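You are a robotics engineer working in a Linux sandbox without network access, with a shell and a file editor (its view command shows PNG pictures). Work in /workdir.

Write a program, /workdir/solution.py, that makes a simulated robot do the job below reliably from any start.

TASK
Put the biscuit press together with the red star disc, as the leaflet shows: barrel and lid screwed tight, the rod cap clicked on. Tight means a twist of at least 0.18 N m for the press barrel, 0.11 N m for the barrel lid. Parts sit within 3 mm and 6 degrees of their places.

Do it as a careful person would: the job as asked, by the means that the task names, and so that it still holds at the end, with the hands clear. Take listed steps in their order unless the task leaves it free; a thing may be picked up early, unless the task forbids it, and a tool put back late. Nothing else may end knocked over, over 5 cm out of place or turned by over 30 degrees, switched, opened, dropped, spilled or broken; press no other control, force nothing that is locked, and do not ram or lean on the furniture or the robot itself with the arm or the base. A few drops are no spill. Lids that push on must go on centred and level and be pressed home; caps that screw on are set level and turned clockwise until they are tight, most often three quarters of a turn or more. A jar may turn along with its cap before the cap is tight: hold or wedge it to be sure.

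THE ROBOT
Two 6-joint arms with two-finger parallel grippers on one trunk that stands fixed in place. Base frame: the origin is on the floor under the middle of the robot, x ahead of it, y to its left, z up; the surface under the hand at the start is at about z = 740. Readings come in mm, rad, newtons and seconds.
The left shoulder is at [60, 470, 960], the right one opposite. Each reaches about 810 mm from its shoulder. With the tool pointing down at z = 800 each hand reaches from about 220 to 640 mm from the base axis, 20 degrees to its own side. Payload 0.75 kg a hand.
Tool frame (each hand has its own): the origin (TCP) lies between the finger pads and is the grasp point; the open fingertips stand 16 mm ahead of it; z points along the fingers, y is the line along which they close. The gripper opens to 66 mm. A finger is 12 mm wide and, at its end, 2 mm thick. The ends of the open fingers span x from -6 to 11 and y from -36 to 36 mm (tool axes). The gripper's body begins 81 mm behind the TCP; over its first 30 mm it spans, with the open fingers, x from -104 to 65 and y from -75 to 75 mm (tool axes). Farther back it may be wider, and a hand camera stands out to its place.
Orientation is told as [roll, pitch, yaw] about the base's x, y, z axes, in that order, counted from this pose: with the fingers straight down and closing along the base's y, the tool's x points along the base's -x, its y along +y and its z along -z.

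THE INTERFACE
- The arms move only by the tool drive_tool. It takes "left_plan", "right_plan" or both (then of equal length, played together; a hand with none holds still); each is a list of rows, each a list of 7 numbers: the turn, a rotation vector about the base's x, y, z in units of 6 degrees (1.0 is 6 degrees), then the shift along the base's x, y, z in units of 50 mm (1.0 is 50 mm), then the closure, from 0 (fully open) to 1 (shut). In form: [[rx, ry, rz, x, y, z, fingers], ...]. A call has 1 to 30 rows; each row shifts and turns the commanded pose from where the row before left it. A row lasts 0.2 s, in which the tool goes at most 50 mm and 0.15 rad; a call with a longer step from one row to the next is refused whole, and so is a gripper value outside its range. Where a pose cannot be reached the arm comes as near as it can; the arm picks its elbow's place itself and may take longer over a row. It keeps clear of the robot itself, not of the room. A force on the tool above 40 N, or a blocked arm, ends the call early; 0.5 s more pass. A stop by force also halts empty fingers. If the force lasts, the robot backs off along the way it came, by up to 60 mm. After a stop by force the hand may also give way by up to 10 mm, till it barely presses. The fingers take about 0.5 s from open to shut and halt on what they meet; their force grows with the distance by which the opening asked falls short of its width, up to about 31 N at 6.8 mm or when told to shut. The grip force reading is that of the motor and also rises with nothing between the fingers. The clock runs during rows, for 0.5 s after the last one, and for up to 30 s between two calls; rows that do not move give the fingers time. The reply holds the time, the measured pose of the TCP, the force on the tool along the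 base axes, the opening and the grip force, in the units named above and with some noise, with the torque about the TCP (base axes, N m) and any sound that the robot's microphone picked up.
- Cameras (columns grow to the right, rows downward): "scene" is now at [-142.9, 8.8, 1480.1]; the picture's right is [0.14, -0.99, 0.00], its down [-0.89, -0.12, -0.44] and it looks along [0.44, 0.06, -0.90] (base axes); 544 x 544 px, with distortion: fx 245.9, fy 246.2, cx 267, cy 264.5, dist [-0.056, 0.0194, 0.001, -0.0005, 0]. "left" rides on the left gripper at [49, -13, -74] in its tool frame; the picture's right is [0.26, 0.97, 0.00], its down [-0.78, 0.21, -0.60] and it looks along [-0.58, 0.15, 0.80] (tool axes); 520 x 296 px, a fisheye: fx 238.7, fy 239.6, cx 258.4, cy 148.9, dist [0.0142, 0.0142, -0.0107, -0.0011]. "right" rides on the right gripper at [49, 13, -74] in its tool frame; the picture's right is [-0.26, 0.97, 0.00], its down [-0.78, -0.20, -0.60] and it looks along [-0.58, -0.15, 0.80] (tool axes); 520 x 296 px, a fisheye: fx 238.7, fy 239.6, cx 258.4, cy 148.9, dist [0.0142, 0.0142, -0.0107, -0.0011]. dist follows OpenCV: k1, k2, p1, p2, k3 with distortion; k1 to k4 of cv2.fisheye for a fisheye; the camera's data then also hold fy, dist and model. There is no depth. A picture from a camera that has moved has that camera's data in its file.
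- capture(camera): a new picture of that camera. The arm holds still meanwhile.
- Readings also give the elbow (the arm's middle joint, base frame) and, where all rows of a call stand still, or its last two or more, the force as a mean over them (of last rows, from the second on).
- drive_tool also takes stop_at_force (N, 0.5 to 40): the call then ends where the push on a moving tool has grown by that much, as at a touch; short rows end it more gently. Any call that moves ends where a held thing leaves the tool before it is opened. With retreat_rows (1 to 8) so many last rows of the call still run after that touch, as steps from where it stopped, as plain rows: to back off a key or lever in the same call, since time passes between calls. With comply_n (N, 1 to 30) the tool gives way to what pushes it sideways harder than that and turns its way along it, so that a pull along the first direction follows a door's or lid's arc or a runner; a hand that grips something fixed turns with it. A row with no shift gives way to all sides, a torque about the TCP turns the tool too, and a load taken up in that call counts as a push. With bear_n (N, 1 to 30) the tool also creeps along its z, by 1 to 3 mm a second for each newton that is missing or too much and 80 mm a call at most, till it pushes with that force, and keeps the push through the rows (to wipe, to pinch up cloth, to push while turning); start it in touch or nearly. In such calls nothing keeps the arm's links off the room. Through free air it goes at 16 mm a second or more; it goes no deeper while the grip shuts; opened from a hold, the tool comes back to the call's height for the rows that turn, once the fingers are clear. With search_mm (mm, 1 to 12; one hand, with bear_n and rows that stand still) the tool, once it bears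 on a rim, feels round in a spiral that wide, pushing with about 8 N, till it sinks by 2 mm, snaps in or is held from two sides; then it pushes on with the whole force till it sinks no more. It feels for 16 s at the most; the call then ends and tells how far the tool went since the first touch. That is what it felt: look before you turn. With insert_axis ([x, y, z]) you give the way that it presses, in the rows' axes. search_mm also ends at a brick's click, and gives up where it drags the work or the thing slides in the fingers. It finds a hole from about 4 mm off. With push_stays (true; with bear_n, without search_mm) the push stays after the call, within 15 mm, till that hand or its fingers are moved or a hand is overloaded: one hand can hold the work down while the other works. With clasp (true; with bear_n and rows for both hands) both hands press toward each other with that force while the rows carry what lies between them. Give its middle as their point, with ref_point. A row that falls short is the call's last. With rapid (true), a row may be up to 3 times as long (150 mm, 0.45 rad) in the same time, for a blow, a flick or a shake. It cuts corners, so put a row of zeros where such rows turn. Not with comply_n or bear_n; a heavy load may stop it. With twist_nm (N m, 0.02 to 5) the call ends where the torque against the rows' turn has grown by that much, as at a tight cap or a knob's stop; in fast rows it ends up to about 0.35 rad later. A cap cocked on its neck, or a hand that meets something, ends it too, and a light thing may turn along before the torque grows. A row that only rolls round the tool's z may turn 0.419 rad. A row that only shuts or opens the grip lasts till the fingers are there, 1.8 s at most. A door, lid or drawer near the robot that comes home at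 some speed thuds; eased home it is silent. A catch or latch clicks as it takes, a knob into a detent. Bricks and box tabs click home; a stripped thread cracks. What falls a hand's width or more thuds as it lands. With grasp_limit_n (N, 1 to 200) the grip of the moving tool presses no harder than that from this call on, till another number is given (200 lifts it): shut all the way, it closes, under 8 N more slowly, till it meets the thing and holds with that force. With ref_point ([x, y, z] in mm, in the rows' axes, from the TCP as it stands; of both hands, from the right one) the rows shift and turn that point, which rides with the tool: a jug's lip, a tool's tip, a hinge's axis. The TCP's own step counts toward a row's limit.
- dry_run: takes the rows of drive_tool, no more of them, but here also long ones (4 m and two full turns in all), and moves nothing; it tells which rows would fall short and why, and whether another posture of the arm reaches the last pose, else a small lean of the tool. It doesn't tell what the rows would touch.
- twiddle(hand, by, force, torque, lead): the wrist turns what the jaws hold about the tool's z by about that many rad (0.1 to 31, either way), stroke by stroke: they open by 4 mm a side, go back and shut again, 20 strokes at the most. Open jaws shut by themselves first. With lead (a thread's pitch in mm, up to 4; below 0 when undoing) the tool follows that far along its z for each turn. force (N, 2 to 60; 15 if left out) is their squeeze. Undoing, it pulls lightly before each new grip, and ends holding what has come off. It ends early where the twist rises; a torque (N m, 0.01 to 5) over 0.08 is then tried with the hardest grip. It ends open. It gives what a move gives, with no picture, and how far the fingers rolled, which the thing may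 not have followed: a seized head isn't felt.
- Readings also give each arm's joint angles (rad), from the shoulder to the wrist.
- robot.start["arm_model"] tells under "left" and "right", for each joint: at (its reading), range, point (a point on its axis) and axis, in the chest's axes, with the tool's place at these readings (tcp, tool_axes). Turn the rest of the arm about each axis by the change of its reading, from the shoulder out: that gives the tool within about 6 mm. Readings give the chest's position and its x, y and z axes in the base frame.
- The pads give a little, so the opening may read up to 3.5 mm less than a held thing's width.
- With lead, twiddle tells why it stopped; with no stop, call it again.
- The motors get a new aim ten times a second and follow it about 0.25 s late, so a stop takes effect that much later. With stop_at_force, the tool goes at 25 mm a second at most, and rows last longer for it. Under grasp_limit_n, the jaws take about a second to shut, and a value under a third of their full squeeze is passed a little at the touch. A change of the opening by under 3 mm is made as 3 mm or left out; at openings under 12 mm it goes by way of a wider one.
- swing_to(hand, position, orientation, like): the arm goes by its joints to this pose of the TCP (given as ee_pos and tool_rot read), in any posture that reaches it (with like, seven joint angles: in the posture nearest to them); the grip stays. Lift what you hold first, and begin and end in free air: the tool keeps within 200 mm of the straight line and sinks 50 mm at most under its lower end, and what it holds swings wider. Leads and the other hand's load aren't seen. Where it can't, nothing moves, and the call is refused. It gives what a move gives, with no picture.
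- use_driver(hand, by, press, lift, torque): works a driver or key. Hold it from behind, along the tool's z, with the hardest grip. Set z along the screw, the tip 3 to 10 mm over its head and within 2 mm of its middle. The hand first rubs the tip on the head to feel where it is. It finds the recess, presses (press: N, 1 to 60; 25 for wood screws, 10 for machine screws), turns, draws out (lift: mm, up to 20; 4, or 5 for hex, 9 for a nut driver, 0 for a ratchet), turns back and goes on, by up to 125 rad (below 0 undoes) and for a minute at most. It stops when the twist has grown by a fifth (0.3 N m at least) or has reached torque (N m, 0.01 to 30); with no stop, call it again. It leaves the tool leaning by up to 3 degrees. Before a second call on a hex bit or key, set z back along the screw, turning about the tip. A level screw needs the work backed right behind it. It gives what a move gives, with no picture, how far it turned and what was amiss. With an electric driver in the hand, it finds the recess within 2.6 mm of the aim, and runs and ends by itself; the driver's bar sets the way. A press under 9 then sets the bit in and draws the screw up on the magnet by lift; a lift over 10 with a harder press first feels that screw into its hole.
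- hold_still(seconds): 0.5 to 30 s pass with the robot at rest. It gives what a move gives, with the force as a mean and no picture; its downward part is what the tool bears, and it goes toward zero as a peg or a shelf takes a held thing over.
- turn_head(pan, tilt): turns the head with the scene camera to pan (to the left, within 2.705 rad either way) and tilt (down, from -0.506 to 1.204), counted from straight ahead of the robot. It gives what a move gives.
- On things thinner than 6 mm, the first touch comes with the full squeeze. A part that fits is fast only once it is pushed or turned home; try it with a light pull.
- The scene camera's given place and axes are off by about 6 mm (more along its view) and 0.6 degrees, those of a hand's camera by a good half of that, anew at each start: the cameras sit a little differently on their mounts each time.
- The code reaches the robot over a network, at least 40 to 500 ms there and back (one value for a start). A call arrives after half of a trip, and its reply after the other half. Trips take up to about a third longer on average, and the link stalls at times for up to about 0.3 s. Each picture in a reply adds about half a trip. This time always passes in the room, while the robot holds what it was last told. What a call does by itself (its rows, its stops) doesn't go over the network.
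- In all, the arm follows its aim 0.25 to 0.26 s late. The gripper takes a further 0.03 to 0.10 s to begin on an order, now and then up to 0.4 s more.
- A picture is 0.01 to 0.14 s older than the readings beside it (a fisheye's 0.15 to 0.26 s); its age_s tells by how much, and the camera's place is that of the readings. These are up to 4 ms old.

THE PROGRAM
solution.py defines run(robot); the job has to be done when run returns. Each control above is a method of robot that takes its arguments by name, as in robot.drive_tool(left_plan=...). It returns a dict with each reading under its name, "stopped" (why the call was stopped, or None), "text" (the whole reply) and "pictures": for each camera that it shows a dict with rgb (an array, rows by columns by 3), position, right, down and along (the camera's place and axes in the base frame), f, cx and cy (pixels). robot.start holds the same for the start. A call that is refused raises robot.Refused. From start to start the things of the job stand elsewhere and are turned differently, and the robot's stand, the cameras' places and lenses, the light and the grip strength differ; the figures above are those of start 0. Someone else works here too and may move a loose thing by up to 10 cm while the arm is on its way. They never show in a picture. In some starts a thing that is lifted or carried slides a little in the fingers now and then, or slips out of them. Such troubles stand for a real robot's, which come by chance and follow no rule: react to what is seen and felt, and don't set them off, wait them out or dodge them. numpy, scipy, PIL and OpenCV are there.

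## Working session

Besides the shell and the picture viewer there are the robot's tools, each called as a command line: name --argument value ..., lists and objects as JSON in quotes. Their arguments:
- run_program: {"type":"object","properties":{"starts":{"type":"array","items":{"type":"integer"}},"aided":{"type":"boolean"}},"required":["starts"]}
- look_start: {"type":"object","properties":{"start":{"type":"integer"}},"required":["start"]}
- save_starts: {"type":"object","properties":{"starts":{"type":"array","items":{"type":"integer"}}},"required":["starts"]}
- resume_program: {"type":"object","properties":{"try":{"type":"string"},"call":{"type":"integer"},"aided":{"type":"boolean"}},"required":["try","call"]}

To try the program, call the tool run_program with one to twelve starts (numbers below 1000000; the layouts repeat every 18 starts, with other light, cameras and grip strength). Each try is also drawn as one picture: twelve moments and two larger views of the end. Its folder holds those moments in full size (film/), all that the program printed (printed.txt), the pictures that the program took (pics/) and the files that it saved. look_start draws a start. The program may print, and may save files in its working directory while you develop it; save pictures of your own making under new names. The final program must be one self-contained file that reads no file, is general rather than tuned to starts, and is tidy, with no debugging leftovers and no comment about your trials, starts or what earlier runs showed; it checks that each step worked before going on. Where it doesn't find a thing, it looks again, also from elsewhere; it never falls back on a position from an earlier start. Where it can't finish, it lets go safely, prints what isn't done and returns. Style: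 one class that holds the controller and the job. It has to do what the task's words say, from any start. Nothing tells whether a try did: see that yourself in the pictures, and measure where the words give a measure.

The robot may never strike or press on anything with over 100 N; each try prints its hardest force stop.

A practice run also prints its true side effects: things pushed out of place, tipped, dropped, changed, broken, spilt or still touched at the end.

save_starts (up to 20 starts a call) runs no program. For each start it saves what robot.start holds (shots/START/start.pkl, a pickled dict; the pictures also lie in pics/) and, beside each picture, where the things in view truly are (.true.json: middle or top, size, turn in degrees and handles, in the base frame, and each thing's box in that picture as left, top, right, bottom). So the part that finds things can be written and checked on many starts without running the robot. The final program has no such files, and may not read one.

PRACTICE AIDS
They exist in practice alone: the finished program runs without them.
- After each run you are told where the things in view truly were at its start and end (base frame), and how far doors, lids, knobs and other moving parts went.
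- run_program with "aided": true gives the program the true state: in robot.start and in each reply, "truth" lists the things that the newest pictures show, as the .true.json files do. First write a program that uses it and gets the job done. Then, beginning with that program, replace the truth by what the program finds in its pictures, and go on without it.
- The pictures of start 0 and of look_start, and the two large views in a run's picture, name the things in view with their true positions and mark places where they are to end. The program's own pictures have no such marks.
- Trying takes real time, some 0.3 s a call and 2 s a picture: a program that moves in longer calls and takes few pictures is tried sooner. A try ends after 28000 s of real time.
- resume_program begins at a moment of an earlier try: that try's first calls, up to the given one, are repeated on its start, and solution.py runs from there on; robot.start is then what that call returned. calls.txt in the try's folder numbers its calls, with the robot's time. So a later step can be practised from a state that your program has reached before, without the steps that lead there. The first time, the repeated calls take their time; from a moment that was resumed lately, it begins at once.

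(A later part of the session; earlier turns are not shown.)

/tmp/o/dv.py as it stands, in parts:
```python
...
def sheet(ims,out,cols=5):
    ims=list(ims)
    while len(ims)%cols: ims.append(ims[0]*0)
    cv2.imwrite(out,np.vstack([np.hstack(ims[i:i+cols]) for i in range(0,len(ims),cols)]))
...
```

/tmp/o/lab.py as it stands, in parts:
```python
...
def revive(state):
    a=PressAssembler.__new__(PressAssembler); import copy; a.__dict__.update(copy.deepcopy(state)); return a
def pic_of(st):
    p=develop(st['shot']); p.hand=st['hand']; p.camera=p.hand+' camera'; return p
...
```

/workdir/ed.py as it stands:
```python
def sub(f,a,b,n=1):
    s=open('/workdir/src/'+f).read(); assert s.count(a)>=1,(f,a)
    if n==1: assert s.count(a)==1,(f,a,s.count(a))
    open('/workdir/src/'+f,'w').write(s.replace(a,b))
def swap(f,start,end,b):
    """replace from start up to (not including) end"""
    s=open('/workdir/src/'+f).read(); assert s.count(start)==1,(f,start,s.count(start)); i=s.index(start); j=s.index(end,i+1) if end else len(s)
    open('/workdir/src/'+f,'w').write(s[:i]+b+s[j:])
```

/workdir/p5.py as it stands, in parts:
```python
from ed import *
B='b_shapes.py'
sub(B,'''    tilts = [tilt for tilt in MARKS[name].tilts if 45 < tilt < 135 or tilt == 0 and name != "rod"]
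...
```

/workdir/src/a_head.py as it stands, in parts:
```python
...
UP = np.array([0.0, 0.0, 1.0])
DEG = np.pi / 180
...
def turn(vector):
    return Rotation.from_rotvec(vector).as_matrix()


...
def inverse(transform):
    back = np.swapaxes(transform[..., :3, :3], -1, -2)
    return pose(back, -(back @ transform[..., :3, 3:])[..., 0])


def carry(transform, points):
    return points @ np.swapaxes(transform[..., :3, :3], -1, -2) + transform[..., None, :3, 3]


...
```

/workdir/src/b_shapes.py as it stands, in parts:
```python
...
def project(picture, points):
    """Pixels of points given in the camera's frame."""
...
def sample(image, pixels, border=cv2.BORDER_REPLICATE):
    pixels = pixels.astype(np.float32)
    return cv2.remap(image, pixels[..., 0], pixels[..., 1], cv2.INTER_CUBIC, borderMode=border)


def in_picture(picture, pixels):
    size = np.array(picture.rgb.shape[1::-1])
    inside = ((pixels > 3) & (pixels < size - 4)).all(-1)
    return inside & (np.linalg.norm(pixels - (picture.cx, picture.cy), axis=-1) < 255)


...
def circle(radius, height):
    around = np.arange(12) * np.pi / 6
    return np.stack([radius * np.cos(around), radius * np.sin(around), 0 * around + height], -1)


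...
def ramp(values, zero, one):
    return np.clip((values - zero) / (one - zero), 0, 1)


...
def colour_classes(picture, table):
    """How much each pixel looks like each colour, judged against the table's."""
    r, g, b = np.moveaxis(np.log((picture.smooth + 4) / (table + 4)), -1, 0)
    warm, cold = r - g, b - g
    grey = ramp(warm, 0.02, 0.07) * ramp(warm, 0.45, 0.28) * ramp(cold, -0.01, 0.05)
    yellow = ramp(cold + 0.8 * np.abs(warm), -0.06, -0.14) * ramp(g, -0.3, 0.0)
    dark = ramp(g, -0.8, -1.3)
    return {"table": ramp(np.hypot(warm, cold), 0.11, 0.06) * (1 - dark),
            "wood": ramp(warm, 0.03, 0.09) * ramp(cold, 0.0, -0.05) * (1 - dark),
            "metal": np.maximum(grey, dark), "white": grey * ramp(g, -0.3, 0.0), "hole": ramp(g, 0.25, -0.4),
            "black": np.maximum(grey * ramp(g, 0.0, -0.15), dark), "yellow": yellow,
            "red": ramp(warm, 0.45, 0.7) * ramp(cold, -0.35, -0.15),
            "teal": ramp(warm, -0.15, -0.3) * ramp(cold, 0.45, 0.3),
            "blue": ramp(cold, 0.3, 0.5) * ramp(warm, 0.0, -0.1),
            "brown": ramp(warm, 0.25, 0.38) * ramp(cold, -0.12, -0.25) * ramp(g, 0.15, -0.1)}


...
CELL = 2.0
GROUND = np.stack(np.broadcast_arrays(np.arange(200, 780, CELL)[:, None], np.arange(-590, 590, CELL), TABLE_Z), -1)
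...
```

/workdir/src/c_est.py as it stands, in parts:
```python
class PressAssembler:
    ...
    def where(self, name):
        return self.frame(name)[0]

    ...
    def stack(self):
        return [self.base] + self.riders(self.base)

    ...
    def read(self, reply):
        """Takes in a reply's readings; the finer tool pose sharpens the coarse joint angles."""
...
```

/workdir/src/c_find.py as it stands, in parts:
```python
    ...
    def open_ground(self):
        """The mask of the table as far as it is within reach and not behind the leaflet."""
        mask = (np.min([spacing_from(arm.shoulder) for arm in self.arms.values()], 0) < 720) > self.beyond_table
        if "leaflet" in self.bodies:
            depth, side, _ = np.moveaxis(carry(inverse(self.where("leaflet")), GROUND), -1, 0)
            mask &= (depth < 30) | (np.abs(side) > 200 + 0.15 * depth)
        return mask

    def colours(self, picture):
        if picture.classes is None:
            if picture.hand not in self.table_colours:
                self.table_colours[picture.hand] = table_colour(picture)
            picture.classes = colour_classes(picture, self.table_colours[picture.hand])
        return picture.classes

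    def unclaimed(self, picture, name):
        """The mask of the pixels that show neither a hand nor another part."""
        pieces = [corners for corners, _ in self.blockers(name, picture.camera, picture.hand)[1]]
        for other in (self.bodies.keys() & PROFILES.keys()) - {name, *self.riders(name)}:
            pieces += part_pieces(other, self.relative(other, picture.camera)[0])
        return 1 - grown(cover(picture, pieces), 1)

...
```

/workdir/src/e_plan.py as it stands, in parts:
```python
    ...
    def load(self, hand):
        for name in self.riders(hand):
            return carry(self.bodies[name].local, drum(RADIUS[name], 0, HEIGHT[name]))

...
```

View /workdir/v/m.png

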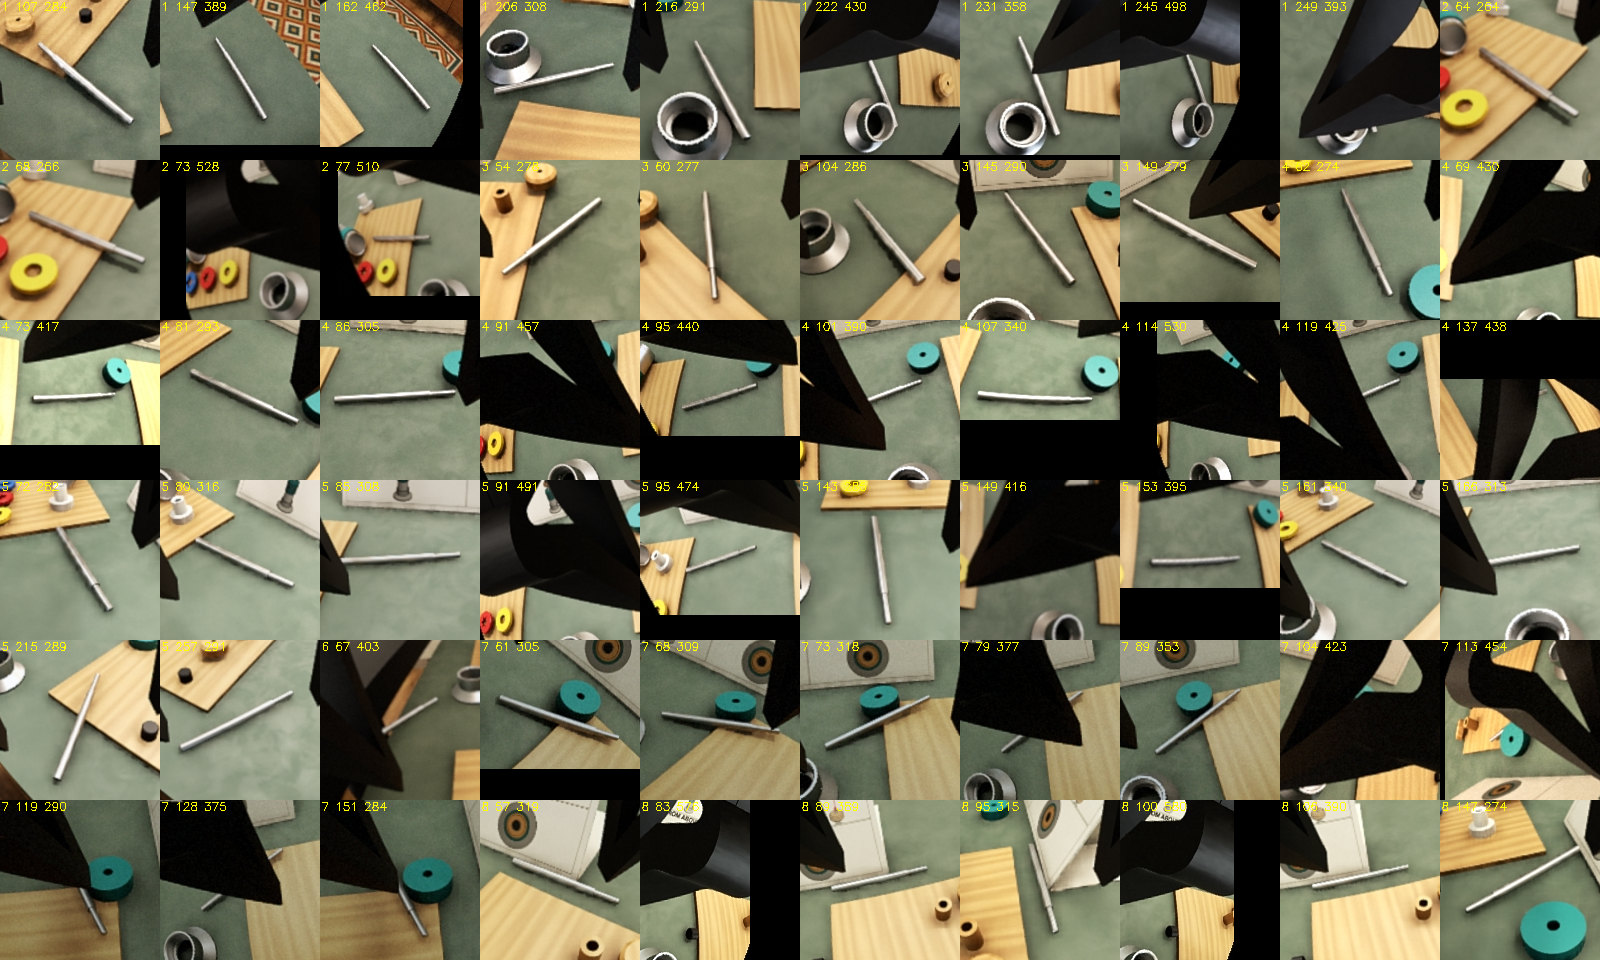

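```bash
cd /workdir; cat src/d_motion.py src/g_steps.py; sed -n 1,60p src/a_head.py
```

```text
    # ---- Motion

    def send(self, hand, rows):
        for first in range(0, len(rows), 30):
            self.read(self.robot.drive_tool(**{hand + "_plan": rows[first:first + 30]}))
            if self.reply["stopped"]:
                break
        return self.reply["stopped"]

    def aim_along(self, hand, aims):
        """Moves the joints' aims through the given ones, a row for each."""
        arm = self.arms[hand]
        poses = forward(arm.shoulder, np.array([arm.aim, *aims]))
        rows = []
        for a, b in zip(poses, poses[1:]):
            spin, step = turn_vector(b[:3, :3] @ a[:3, :3].T), b[:3, 3] - a[:3, 3]
            count = int(max(np.linalg.norm(spin) / 0.145, np.linalg.norm(step) / 48)) + 1
            rows += [[*(spin / (6 * DEG * count)).tolist(), *(step / (50 * count)).tolist(), arm.closure]] * count
        stopped = self.send(hand, rows)
        arm.aim = arm.q + arm.bias if stopped else aims[-1]
        return stopped

    def drive(self, hand, path, touching=False, load=0.0):
        """Leads the joints along a path of readings, aiming ahead by what their friction takes up.

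        In free air the aim returns to the middle of the dead band at the end, so the arm can't creep.
        """
        arm = self.arms[hand]
        path = np.vstack([arm.q, path])
        bands = dead_band(arm.shoulder, path)
        leads = [np.clip(arm.aim - arm.q - arm.bias, -bands[0], bands[0])]
        for step, band in zip(np.diff(path, axis=0), bands[1:]):
            leads.append(np.where(np.abs(step) > 2e-4, np.sign(step) * band, leads[-1]))
        aims = list(path + arm.bias + np.array([leads[1], *leads[1:]]) + load)
        aims += [aims[-1]] * 2 + [aims[-1] if touching else path[-1] + arm.bias]
        stopped = self.aim_along(hand, aims)
        if not stopped and not touching:
            lag = aims[-2] - arm.q
            moved = (np.abs(arm.q - path[0]) > 2e-3) & ((arm.q - path[0]) * leads[-1] > 0)
            bias = lag - np.where(moved, leads[-1], np.clip(lag - arm.bias, -bands[-1], bands[-1]))
            gain = np.where(moved & (np.abs(path[-1] - path[0]).max() < 0.15), 0.4, 1)
            bias = arm.bias + gain * (bias - arm.bias)
            arm.bias = np.clip(bias, SAG - 0.035, SAG + 0.035)
            arm.aim = arm.aim + arm.bias - bias
        return stopped

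    def relax(self, hand):
        """Takes the load off a hand that presses on something."""
        arm = self.arms[hand]
        self.aim_along(hand, np.linspace(arm.aim, arm.q + arm.bias, 4)[1:])

    def rates(self, hand, point):
        """3 x 6: how a point that rides with the tool moves for a turn of each joint."""
        return (adjoint(shift(*-point)) @ self.frame(hand)[1][:, self.arms[hand].at][:, :6])[:3]

    def share(self, hand, point):
        """How far each joint's aim must lead it for a push of one newton straight down at a point."""
        return -self.rates(hand, point)[2] * 1e-3 / STIFFNESS

    def push(self, hand):
        return self.reply[hand + "_ft_force"][2]

    def press(self, hand, point, force, lowest):
        """Presses straight down at a point, each joint by its share, until the tool sinks to a height."""
        arm = self.arms[hand]
        share = self.share(hand, point)
        for _ in range(12):
            missing = force - self.push(hand)
            if missing < 0.1 * force or self.where(hand)[2, 3] < lowest:
                break
            aim = arm.aim + share * min(missing, 10 if self.push(hand) < 18 else 5)
            if self.aim_along(hand, [(arm.aim + aim) / 2] + [aim] * 4):
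                break

    def postures(self, hand, tools):
        """The joint readings (..., 2, 6) that bring the tool to true poses, and how well they suit."""
        arm = self.arms[hand]
        true = solve_arm(arm.shoulder, tools)
        q = true - arm.error[:6]
        wrist = tools[..., :3, 3] - HAND_LENGTH * tools[..., :3, 2] - arm.shoulder
        span = np.linalg.norm(wrist, axis=-1)[..., None]
        room = np.minimum(q - JOINT_LOW, JOINT_HIGH - q).min(-1)
        bend = np.abs(true[..., 4])
        cost = (np.maximum(span - 550, 0) / 25)**2 + (np.maximum(0.5 - bend, 0) / 0.15)**2
        cost += (np.maximum(0.35 - room, 0) / 0.2)**2 + 0.25 * np.maximum(np.abs(q[..., 3]) - 1, 0)**2
        cramped = np.linalg.norm(wrist[..., :2], axis=-1)[..., None] < 170
        return q, np.where((span > 597) | (room < 0.06) | (bend < 0.12) | cramped, np.inf, cost)

    def nearest_posture(self, hand, tool, near):
        both = self.postures(hand, tool)[0]
        both += 2 * np.pi * np.round((near - both) / (2 * np.pi))
        return both[np.abs(both - near).sum(1).argmin()]

    def line(self, hand, target, speed=10.0, touching=False, load=0.0):
        """Moves the tool straight to a true pose, by `speed` mm a row."""
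        arm, start = self.arms[hand], self.where(hand)
        gap = difference(start, target)
        count = int(max(np.linalg.norm(gap[:3]), 100 * np.linalg.norm(gap[3:])) / speed) + 1
        path = [arm.q]
        for share in np.arange(1, count + 1) / count:
            path.append(self.nearest_posture(hand, start @ nudge(share * gap), path[-1] + arm.error[6:])
                        - arm.error[6:])
        return self.drive(hand, np.clip(path[1:], JOINT_LOW, JOINT_HIGH), touching, load)

    def trim(self, hand, target, point, tolerance, height_weight=0.4):
        """Takes out what is left between tool and target at a point of the tool, by few joints, until it is blocked."""
        arm = self.arms[hand]
        weights = np.array([1, 1, height_weight, 25, 25, 8])
        for _ in range(8):
            tool, twists = self.frame(hand)
            here, there = carry(tool, point[None])[0], carry(target, point[None])[0]
            gap = weights * np.r_[there - here, turn_vector(target[:3, :3] @ tool[:3, :3].T)]
            if np.linalg.norm(gap[:2]) < tolerance and np.linalg.norm(gap[2:]) < tolerance + 0.5:
                return
            rates = weights[:, None] * (adjoint(shift(*-here)) @ twists[:, arm.at][:, :6])
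            for joints in ([3, 4], [0, 3, 4, 5], [0, 1, 3, 4, 5], [0, 2, 3, 4, 5], list(range(6))):
                step = np.zeros(6)
                step[joints] = np.linalg.lstsq(rates[:, joints], gap, rcond=None)[0]
                left = gap - rates @ step
                if np.linalg.norm(left[:2]) < tolerance / 2 and np.linalg.norm(left[2:]) < tolerance + 0.3:
                    break
            step *= np.abs(step) > 7e-4
            step *= min(1, 0.1 / (np.abs(step).max() + 1e-9))
            bias = arm.bias
            stopped = self.drive(hand, np.clip(arm.q + step, JOINT_LOW, JOINT_HIGH))
            if stopped or np.linalg.norm(self.reply[hand + "_ft_force"]) > 12:
                arm.bias = bias
                return self.relax(hand)

    def swing(self, hand, q):
        """Goes by the joints; the robot's own swing takes the wrist through its straight posture."""
        arm = self.arms[hand]
        path = np.linspace(arm.q, q, int(np.abs(q - arm.q).max() / 0.06) + 2)[1:]
        straight = np.flatnonzero(np.abs(path[:, 4]) < 0.15)
        if len(straight):
            if straight[0]:
                self.drive(hand, path[:straight[0]])
            last = min(straight[-1] + 1, len(path) - 1)
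            for i in [*range(straight[0] + 6, last, 6), last]:
                self.swing_by_robot(hand, path[i])
            path = path[last:]
        return self.drive(hand, path)

    def swing_by_robot(self, hand, q):
        arm = self.arms[hand]
        q = q + arm.bias
        tool = forward(arm.shoulder, q)
        orientation = Rotation.from_matrix(tool[:3, :3] @ TOOL_DOWN).as_euler("xyz")
        self.read(self.robot.swing_to(hand=hand, position=tool[:3, 3].tolist(), orientation=orientation.tolist(),
                                      like=np.insert(q * arm.signs, 2, 0).tolist()))
        arm.aim = q

    def set_fingers(self, hand, width):
        arm, closure = self.arms[hand], float(np.clip(1 - width / OPEN, 0, 1))
        if closure != arm.closure:
            arm.closure = closure
            self.send(hand, [[0.0] * 6 + [closure]] * 3)

    # ---- The job

    def place_press(self):
        """Stands the ring, with what is on it, where both hands reach well above it, unless it is about there."""
        name = self.base
        if not self.holder(name):
            self.locate(name)
        if self.base_placed:
            return
        cost = np.max([spacing_from(arm.shoulder) for arm in self.arms.values()], 0)
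        cost += 3 * np.maximum(310 - GROUND[..., 0], 0)
        site = shift(*self.free_spot(RADIUS[name], cost, self.stack() + sum(map(self.riders, HANDS), [])))
        miss = inverse(site) @ self.where(name)
        self.trace('site', site[:3, 3], miss[:3, 3])
        if self.holder(name) or np.linalg.norm(miss[:2, 3]) > 25 or miss[2, 2] < np.cos(4 * DEG):
            way = [shift(z=30) @ site, site]
            self.set_down(self.take(name, way), name, way)
        part = self.where(name)
        upright = pose(align(part[:3, 2], UP) @ part[:3, :3], (*part[:2, 3], TABLE_Z))
        self.correct(name, None, upright, np.diag([0, 0, 1 / 0.3, 1 / (0.2 * DEG), 1 / (0.2 * DEG), 0])**2)
        self.bodies[name].play, self.base_placed = STANDING, True

    def fit_disc(self):
        """The disc is let fall from inside the ring's mouth. Then its colour is checked, and its height is felt."""
        if hand := self.bring("disc"):
            self.feed(hand, "disc", None, 40, 1.8, 0.6)
            self.let_go(hand, "ring", opening=8)
        self.seat("disc", shift(z=20), 0.3)
        hand = self.approach("ring", [OVER_THE_DISC], [])
        above, picture = self.where(hand), self.take_picture(hand)
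        face = cover(picture, [carry(self.relative("disc", picture.camera)[0], circle(20, 8))]) > 0
        self.trace('red', self.colours(picture)["red"][face].mean())
        if self.colours(picture)["red"][face].mean() < 0.3:
            self.find_loose("disc")
            raise RuntimeError("the disc isn't in the ring")
        self.line(hand, shift(z=-24) @ above, speed=2.5, touching=True)
        self.relax(hand)
        aslant = above[2, 3] - self.where(hand)[2, 3] < 18.5
        self.trace('felt', 49 - above[2, 3] + self.where(hand)[2, 3], self.true("disc", "ring"))
        self.line(hand, above, speed=5)
        if aslant:
            self.free_disc(hand)
        self.let_go(hand, None, opening=OPEN)
        if aslant:
            raise RuntimeError("the disc stands aslant in the ring")

    def free_disc(self, hand):
        """Lifts the low side of a wedged disc: the shut fingertips stroke up its hole's wall, to each side in turn."""
        self.set_fingers(hand, 0)
        for way in circle(1, 0)[self.random.integers(3)::3]:
            self.look(hand, ["ring"])
            above = self.grasp_target("ring", Record(tool=self.where(hand), hold=OVER_THE_DISC, lean=0.0))
            self.trim(hand, shift(z=-6) @ above, OVER_THE_DISC.point, 1.2)
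            for aside, depth in ((0, 23), (7, 23), (14, 12), (10, 0)):
                self.line(hand, shift(*aside * way - depth * UP) @ above, speed=2.5)
                self.trace('stroke', self.where(hand)[:3, 3] - above[:3, 3] + 49 * UP, self.true("disc", "ring"))
            self.loosen("ring", slack(6, 0, 0))

    def fit_barrel(self):
        if hand := self.bring("barrel"):
            self.feed(hand, "barrel", None, 40, 3, 0.8)
            self.lower(hand, "barrel", None, 33)
            self.release(hand, "barrel", 35)
        self.screw("barrel", 0.28, 28)
        self.merge(["ring", "disc", "barrel"], "open press")

    def fit_piston(self):
        """The piston is a push fit. It is started here, and the rod pushes it home."""
        if hand := self.bring("piston"):
            self.feed(hand, "piston", None, 128, 6, 0.7, 28)
            self.lower(hand, "piston", None, 111, 28)
            self.release(hand, "piston", self.height_of("piston"), opening=6)

    def fit_rod(self):
        if "rod" not in self.bodies:
            self.locate("racked rod")
            hand = self.approach("racked rod", HOLDS["rod"][:1], self.way_in("rod"))
            self.put("socket", None, self.where("racked rod"), STANDING)
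            self.merge(["racked rod"], "rod")
            self.lift(hand, "rod")
        if hand := self.bring("rod"):
            self.feed(hand, "rod", "piston", self.height_of("piston") + 38, 7, 1.0, 12)
            self.lower(hand, "rod", None, 31, 28)
            self.seat("piston", shift(z=np.clip(self.height_of("rod") - 13, 28, self.height_of("piston"))), 0.5)
            self.release(hand, "rod", 41)
        del self.bodies["piston"]

    def fit_lid(self):
        """The lid's hole passes the rod's tip and then its shoulder before the lid meets the barrel."""
        if hand := self.bring("lid"):
            self.feed(hand, "lid", "rod", 187, 7, 0.8)
            self.lower(hand, "lid", "rod", 159)
            self.feed(hand, "lid", "rod", 153, 7, 0.6)
            self.lower(hand, "lid", None, 133)
            self.feed(hand, "lid", None, 128, 2.5, 0.8)
            self.lower(hand, "lid", None, 121)
            self.release(hand, "lid", 124, back=70)
        self.screw("lid", 0.2, 116)
        self.merge(["open press", "lid"], "closed press")
        self.put("rod", self.base, shift(z=41), slack(0.3, 1, 0.2), slack(0.1, 0.4, 0.06))

    def fit_grip(self):
        if hand := self.bring("grip"):
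            self.feed(hand, "grip", "rod", 200, 6, 0.6, 10)
            self.lower(hand, "grip", "rod", 165, 10)
            self.release(hand, "grip", 167)
        self.merge(["rod", "grip"], "plunger")
        self.snapped = False

    def fit_cap(self):
        """The cap is pressed on as it is held; if the fingers slide before it snaps, their tips press on its top."""
        if hand := self.bring("cap"):
            self.feed(hand, "cap", "plunger", 200, 4, 0.5)
            self.lower(hand, "cap", "plunger", 191)
            self.snap_on(hand, (10, 15, 20), 4)
            self.release(hand, "cap", 192)
        if not self.snapped:
            self.seat("cap", shift(z=192.5), 1)
            hand = self.approach("cap", [OVER_THE_CAP], [])
            self.set_fingers(hand, 0)
            self.line(hand, shift(z=-9) @ self.where(hand), speed=2, touching=True)
            self.snap_on(hand, (12, 18, 24, 29, 33), 7)
            self.release(hand, "cap", 192, opening=OPEN)
        if not self.snapped:
            raise RuntimeError("the cap wasn't heard to click")

    def snap_on(self, hand, forces, travel):
        lowest = self.where(hand)[2, 3] - travel
        for force in forces:
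            if not self.snapped:
                self.press(hand, self.level(200, "plunger")[:3, 3], force, lowest)
                self.trace('snap_on', force, self.where(hand)[2, 3] - lowest, self.reply[hand + "_ft_force"], self.true("cap", "ring"))

    def persist(self, step):
        """Tries a step again and again, each time from where things have got to; returns what is amiss, if anything."""
        for _ in range(ATTEMPTS):
            try:
                return step()
            except Exception as trouble:
                self.trace('SETBACK', step.__name__, trouble)
                amiss = str(trouble)
        return amiss

    def stand_clear(self):
        """Puts down whatever is still held and takes the hands away."""
        for hand in HANDS:
            for name in self.riders(hand):
                if self.entered(name):
                    self.let_go(hand, self.base)
                else:
                    self.check_hold(hand, name)
                    self.restage(name, [])
        for hand in sorted(HANDS, key=lambda side: -self.where(side)[2, 3]):
            self.park(hand)

    def assemble(self):
        steps = {"find the parts": self.survey, "put in the red disc": self.fit_disc,
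                 "screw in the barrel": self.fit_barrel, "put in the piston": self.fit_piston,
                 "put in the rod": self.fit_rod, "screw on the lid": self.fit_lid,
                 "put on the grip": self.fit_grip, "click on the cap": self.fit_cap}
        for count, step in enumerate(steps.values()):
            if amiss := self.persist(step):
                print(f"Stopped because {amiss}. Not done: {', '.join(list(steps)[count:])}.")
                break
            self.trace('CHECKPOINT', step.__name__)
        if amiss := self.persist(self.stand_clear):
            print(f"The hands may not be clear, because {amiss}.")
"""Assembles the biscuit press with two soft-jointed arms and their hand cameras."""
from itertools import chain, product
from types import SimpleNamespace as Record

import cv2
import numpy as np
from scipy.spatial import ConvexHull
from scipy.spatial.transform import Rotation

HANDS = ("left", "right")
OTHER = {"left": "right", "right": "left"}
UP = np.array([0.0, 0.0, 1.0])
DEG = np.pi / 180
TABLE_Z = 740.0
BOARD_Z = 748.0
OPEN = 66.0
HOVER = 2.5  # how high a part is lined up over a mouth
STROKE = 2.6  # how far the wrist rolls either way
PLATE_X, PLATE_Z = 175.0, 846.0  # the front edge of the plate that carries the arms

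# Arm geometry (mm, rad). Joints: waist, shoulder, elbow, forearm roll, wrist pitch, wrist roll.
UPPER_ARM, FOREARM, HAND_LENGTH, UPPER_ARM_RISE = 305.84, 300.0, 199.74, 1.3748
JOINT_LOW = np.array([-3.054, -1.815, 0.035, -3.054, -1.832, -3.054])
JOINT_HIGH = np.array([3.054, 1.221, 3.106, 3.054, 2.199, 3.054])
ZERO_ERROR = np.array([0.9, 0.9, 1.1, 2.5, 2.5, 2.5]) * DEG
JOINT_DRIFT = np.array([0.08, 0.2, 0.2, 0.3, 0.3, 0.2]) * DEG
SAG = np.array([0.0, -0.015, -0.008, 0.0, 0.001, 0.0])
STIFFNESS = np.array([100.0, 170.0, 230.0, 30.0, 60.0, 15.0])  # N m / rad
TOOL_DOWN = np.diag([-1.0, 1.0, -1.0])
END_TO_TOOL = np.array([[0.0, 0.0, 1.0], [0.0, 1.0, 0.0], [-1.0, 0.0, 0.0]])

LEAST_SCORE, GOOD_SCORE = 0.28, 0.4  # the share of a model's edge points that find an edge
MANY_POINTS = 80  # a fit with fewer edge points can't show that a part has moved
LEAST_EVIDENCE, GOOD_EVIDENCE, SURE_EVIDENCE = 0.3, 0.42, 0.5
ATTEMPTS = 8


def unit(v):
    v = np.asarray(v, float)
    return v / (np.linalg.norm(v, axis=-1, keepdims=True) + 1e-12)


def turn(vector):
    return Rotation.from_rotvec(vector).as_matrix()


def turn_vector(matrix):
    return Rotation.from_matrix(matrix).as_rotvec()


def pose(rotation=np.eye(3), position=(0.0, 0.0, 0.0)):
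    """Homogeneous transforms; both arguments may be stacks."""
    shape = np.broadcast_shapes(np.shape(rotation)[:-2], np.shape(position)[:-1])
    result = np.zeros(shape + (4, 4))
    result[..., :3, :3], result[..., :3, 3], result[..., 3, 3] = rotation, position, 1.0
    return result


def shift(x=0.0, y=0.0, z=0.0):
    return pose(position=(x, y, z))
```

```bash
cd /workdir; python3 - <<'E'
exec(open('/workdir/ed.py').read())
sub('b_shapes.py','''            "metal": np.maximum(grey, dark), "white"''','''            "grey": grey, "metal": np.maximum(grey, dark), "white"''')
E
cat > t20.py <<'E'
exec(open('lab.py').read().split("if __name__")[0])
def streak(self, picture, yaws, height=7):
    camera = self.where(picture.camera)
    pixels = project(picture, carry(inverse(camera), GROUND + height * UP))
    shown = sample(self.unclaimed(picture, "rod").astype(np.float32), pixels) * in_picture(picture, pixels) * self.open_ground()
    grey = sample(self.colours(picture)["grey"], pixels)
    plan = cv2.morphologyEx(grey, cv2.MORPH_TOPHAT, np.ones((9, 9))) * shown
    grid = np.stack(np.meshgrid(*[np.arange(-96, 97, CELL)] * 2, [0], indexing="ij"), -1)[:, :, 0]
    best = (0, None, None)
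    for yaw in yaws:
        along, across, _ = np.moveaxis(np.abs(grid @ turn(yaw * UP)), -1, 0)
        core = ramp(along, 80.5, 78.5) * ramp(across, 3.5, 1.5)
        flanks = (along < 80) * ramp(np.abs(across - 10), 4, 2)
        ends = ramp(np.abs(along - 88), 8, 6) * ramp(across, 3.5, 1.5)
        kernel = (core - ends) / core.sum() - flanks / flanks.sum()
        merit = cv2.filter2D(plan, -1, kernel, borderType=cv2.BORDER_CONSTANT) + 0.3 * (cv2.filter2D(1 - shown.astype(np.float32), -1, core / core.sum()))
        if merit.max() > best[0]: best = (merit.max(), GROUND.reshape(-1, 3)[merit.argmax()], yaw)
    return best, plan, shown
if __name__=='__main__':
  ims=[]; R=[]
  for d,st in pickle.load(open('v/rods.pkl','rb')):
    if st['dist']<200: continue
    p=pic_of(st); a=revive(st['state']); a.beyond_table=st['beyond']; t=st['truth']['rod']; t0=time.time()
    (m,c,yaw),plan,shown=streak(a,p,np.arange(0,180,3)*DEG)
    ax=turn((t['yaw']+90)*DEG*UP)[:,0]; tc=np.array(t['centre'])
    ij=((tc+np.linspace(-78,78,40)[:,None]*ax-GROUND[0,0])[:,:2]/2).round().astype(int).clip(0,[289,589]); vis=shown[ij[:,0],ij[:,1]].mean()
    e=c-tc; R.append((d[-1],st['n'],st['dist'],vis,m,e@ax,e@np.cross(UP,ax),(yaw/DEG-t['yaw'])%180-90,time.time()-t0))
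  pickle.dump(R,open('v/r20.pkl','wb'))
  A=np.array([r[2:] for r in R]); hit=(np.abs(A[:,4])<14)&(np.abs(A[:,5])<10)&(np.abs(A[:,3])<60)
  print('time',A[:,-1].mean())
  for lo,hi in ((0,.2),(.2,.5),(.5,.8),(.8,1.1)):
    k=(A[:,1]>=lo)&(A[:,1]<hi); print('vis',lo,hi,k.sum(),'hit',(k&hit).sum(),'merit hit',np.sort(A[k&hit,2]).round(2),'\n   miss',np.sort(A[k&~hit,2])[-12:].round(2))
  k=hit&(A[:,1]>.9); print('axial',np.sort(A[k,3]).round()); print('lat',np.sort(A[k,4]).round())
E
python3 t20.py
```

```text
time 0.9648431521743092
vis 0 0.2 74 hit 3 merit hit [0.38 0.47 0.53] 
   miss [0.39 0.39 0.4  0.4  0.42 0.43 0.45 0.45 0.46 0.48 0.49 0.63]
vis 0.2 0.5 21 hit 17 merit hit [0.41 0.47 0.47 0.48 0.48 0.5  0.5  0.52 0.53 0.55 0.56 0.56 0.56 0.57 0.57 0.58 0.69] 
   miss [0.44 0.47 0.51 0.53]
vis 0.5 0.8 18 hit 16 merit hit [0.6  0.62 0.63 0.64 0.65 0.71 0.75 0.75 0.76 0.76 0.78 0.79 0.79 0.81 0.85 0.89] 
   miss [0.31 0.35]
vis 0.8 1.1 87 hit 79 merit hit [0.38 0.39 0.4  0.4  0.41 0.42 0.43 0.43 0.46 0.59 0.63 0.67 0.68 0.72 0.74 0.75 0.78 0.78 0.78 0.79 0.82 0.83 0.83 0.84 0.84 0.85 0.85 0.86 0.87 0.88 0.89 0.89 0.89 0.9  0.91 0.91 0.91 0.91 0.92
 0.92 0.92 0.92 0.92 0.92 0.92 0.93 0.93 0.93 0.93 0.94 0.94 0.95 0.95 0.95 0.96 0.96 0.96 0.96 0.96 0.97 0.97 0.97 0.98 0.98 0.98 0.98 0.98 0.98 0.98 0.98 0.99 0.99 0.99 0.99 1.   1.   1.   1.01
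 1.02] 
   miss [0.32 0.37 0.51 0.52 0.82 0.86 0.92 0.97]
axial [-39. -22. -14. -10. -10. -10.  -8.  -8.  -7.  -7.  -6.  -5.  -5.  -5.  -5.  -5.  -4.  -4.  -4.  -3.  -3.  -3.  -3.  -3.  -3.  -3.  -3.  -2.  -2.  -2.  -2.  -2.  -2.  -2.  -2.  -2.  -1.  -1.  -1.
  -0.   0.   0.   0.   0.   1.   1.   2.   2.   2.   2.   2.   3.   3.   3.   3.   3.   4.   4.   4.   4.   5.   5.   5.   5.   5.   6.   6.   7.  10.  11.  12.  12.]
lat [-13. -13. -12. -10. -10. -10.  -9.  -8.  -8.  -8.  -8.  -7.  -6.  -6.  -6.  -5.  -5.  -4.  -4.  -4.  -3.  -3.  -3.  -3.  -3.  -3.  -2.  -2.  -2.  -2.  -2.  -1.  -1.  -1.  -1.  -1.  -0.   0.   0.
   0.   0.   1.   1.   1.   1.   1.   1.   1.   1.   2.   2.   2.   2.   2.   2.   3.   3.   3.   3.   3.   3.   3.   3.   4.   5.   5.   5.   5.   6.   7.   7.   9.]
```

```bash
cd /workdir; cat > t21.py <<'E'
exec(open('t20.py').read().split("if __name__=='__main__':\n  ims")[0])
R=pickle.load(open('v/r20.pkl','rb')); S={(d[-1],st['n']):st for d,st in pickle.load(open('v/rods.pkl','rb'))}; ims=[]
for r in R:
    hit=abs(r[6])<14 and abs(r[7])<10 and abs(r[5])<60
    if not ((r[3]>.8 and (r[4]<.6 or not hit)) or (not hit and r[4]>.47)): continue
    st=S[r[:2]]; p=pic_of(st); a=revive(st['state']); a.beyond_table=st['beyond']; t=st['truth']['rod']
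    (m,c,yaw),plan,shown=streak(a,p,np.arange(0,180,3)*DEG)
    cam=inverse(a.where(p.camera)); im=big(p,1); ax=turn((t['yaw']+90)*DEG*UP)[:,0]; tc=np.array(t['centre'])
    for u in project(p,carry(cam,np.array([tc-80*ax,tc+80*ax]))): cv2.circle(im,tuple(u.round().astype(int).tolist()),6,(0,255,0),1)
    ax=turn(yaw*UP)[:,0]; c=c+7*UP
    for u in project(p,carry(cam,np.array([c-80*ax,c+80*ax]))): cv2.circle(im,tuple(u.round().astype(int).tolist()),4,(255,0,255),1)
    im=im[::-1,::-1].copy(); cv2.putText(im,f"{r[0]} {r[1]} vis {r[3]:.2f} m {m:.2f} e {r[5]:.0f} {r[6]:.0f} {r[7]:.0f}",(2,14),0,.55,(0,255,255),1); ims.append(cv2.resize(im,None,fx=.77,fy=.77,interpolation=cv2.INTER_AREA))
print(len(ims)); sheet(ims[:24],'v/m.png',4)
E
python3 t21.py
```

```text
23
```

View /workdir/v/m.png

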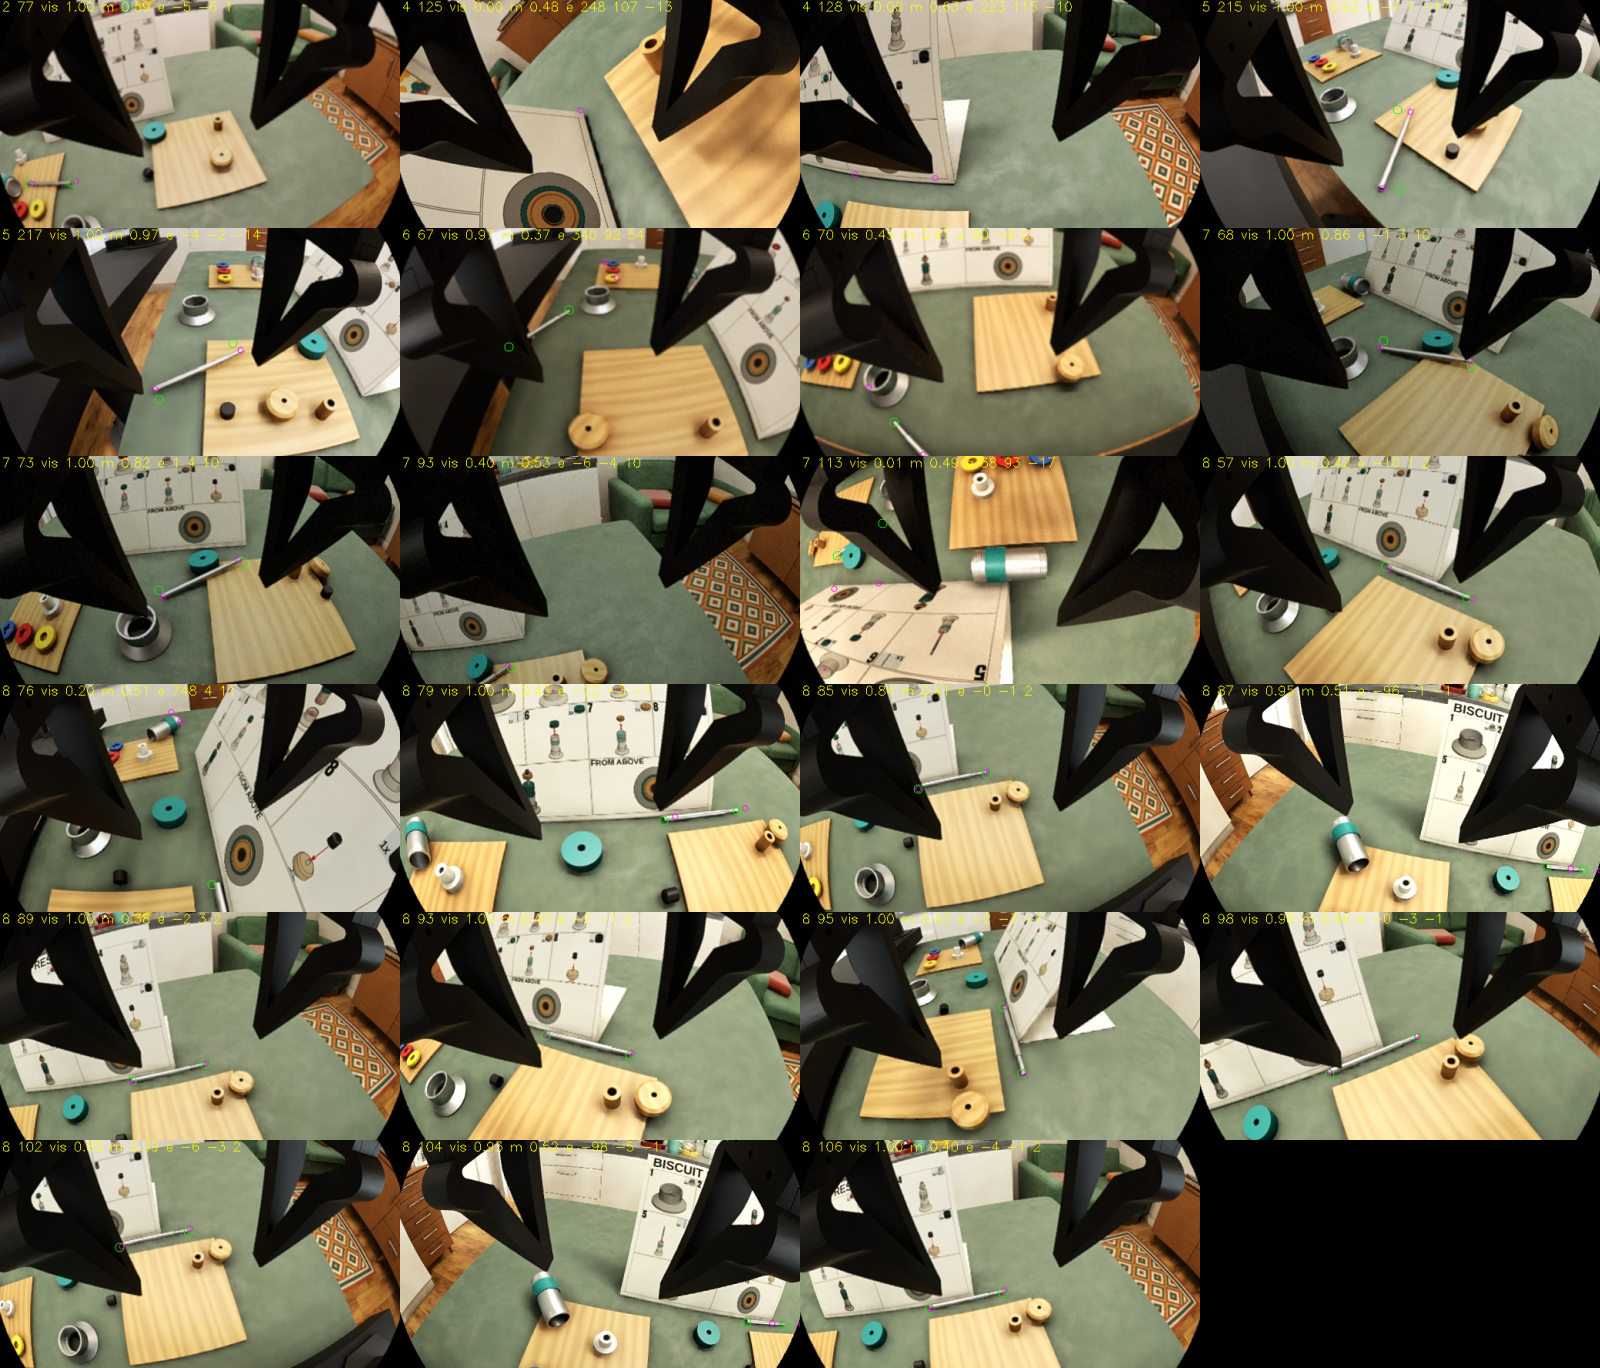

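```bash
cd /workdir; cat > t22.py <<'E'
exec(open('t20.py').read().split("if __name__=='__main__':\n  ims")[0])
R=pickle.load(open('v/r20.pkl','rb')); S={(d[-1],st['n']):st for d,st in pickle.load(open('v/rods.pkl','rb'))}; ims=[]; G={}
for r in R:
    if r[4]<.6 or r[3]<.9: continue
    st=S[r[:2]]; p=pic_of(st); a=revive(st['state']); a.beyond_table=st['beyond']; t=st['truth']['rod']
    y0=(t['yaw']+90+r[7])*DEG
    (m,c,yaw),plan,shown=streak(a,p,y0+np.arange(-2,2.1,1)*DEG)
    ax=turn(yaw*UP)[:,0]; side=np.cross(UP,ax); c=c+7*UP
    pts=c+np.arange(-90,91)[None,:,None]*ax+np.arange(-14,14.1,.5)[:,None,None]*side
    px=project(p,carry(inverse(a.where(p.camera)),pts)); cl=a.colours(p)
    f=[]
    for g in (cl['grey'],1-np.minimum(cl['table']+cl['wood'],1)):
        w=sample(g,px)[12:-12].sum(0)/2; f.append(np.log(w[140:164].mean()/w[17:41].mean()))
    G.setdefault((r[0],tuple(t['centre'])),[]).append((r[2],*f))
    im=sample(p.smooth,px)[...,::-1].clip(0,255).astype(np.uint8); im=cv2.resize(im,None,fx=1.4,fy=.9); cv2.putText(im,f"{r[0]} {r[1]} {f[0]:.2f} {f[1]:.2f}",(70,10),0,.4,(0,255,255),1); ims.append(im)
sheet(ims,'v/m.png',5)
E
python3 t22.py
```

```text
(no output)
```

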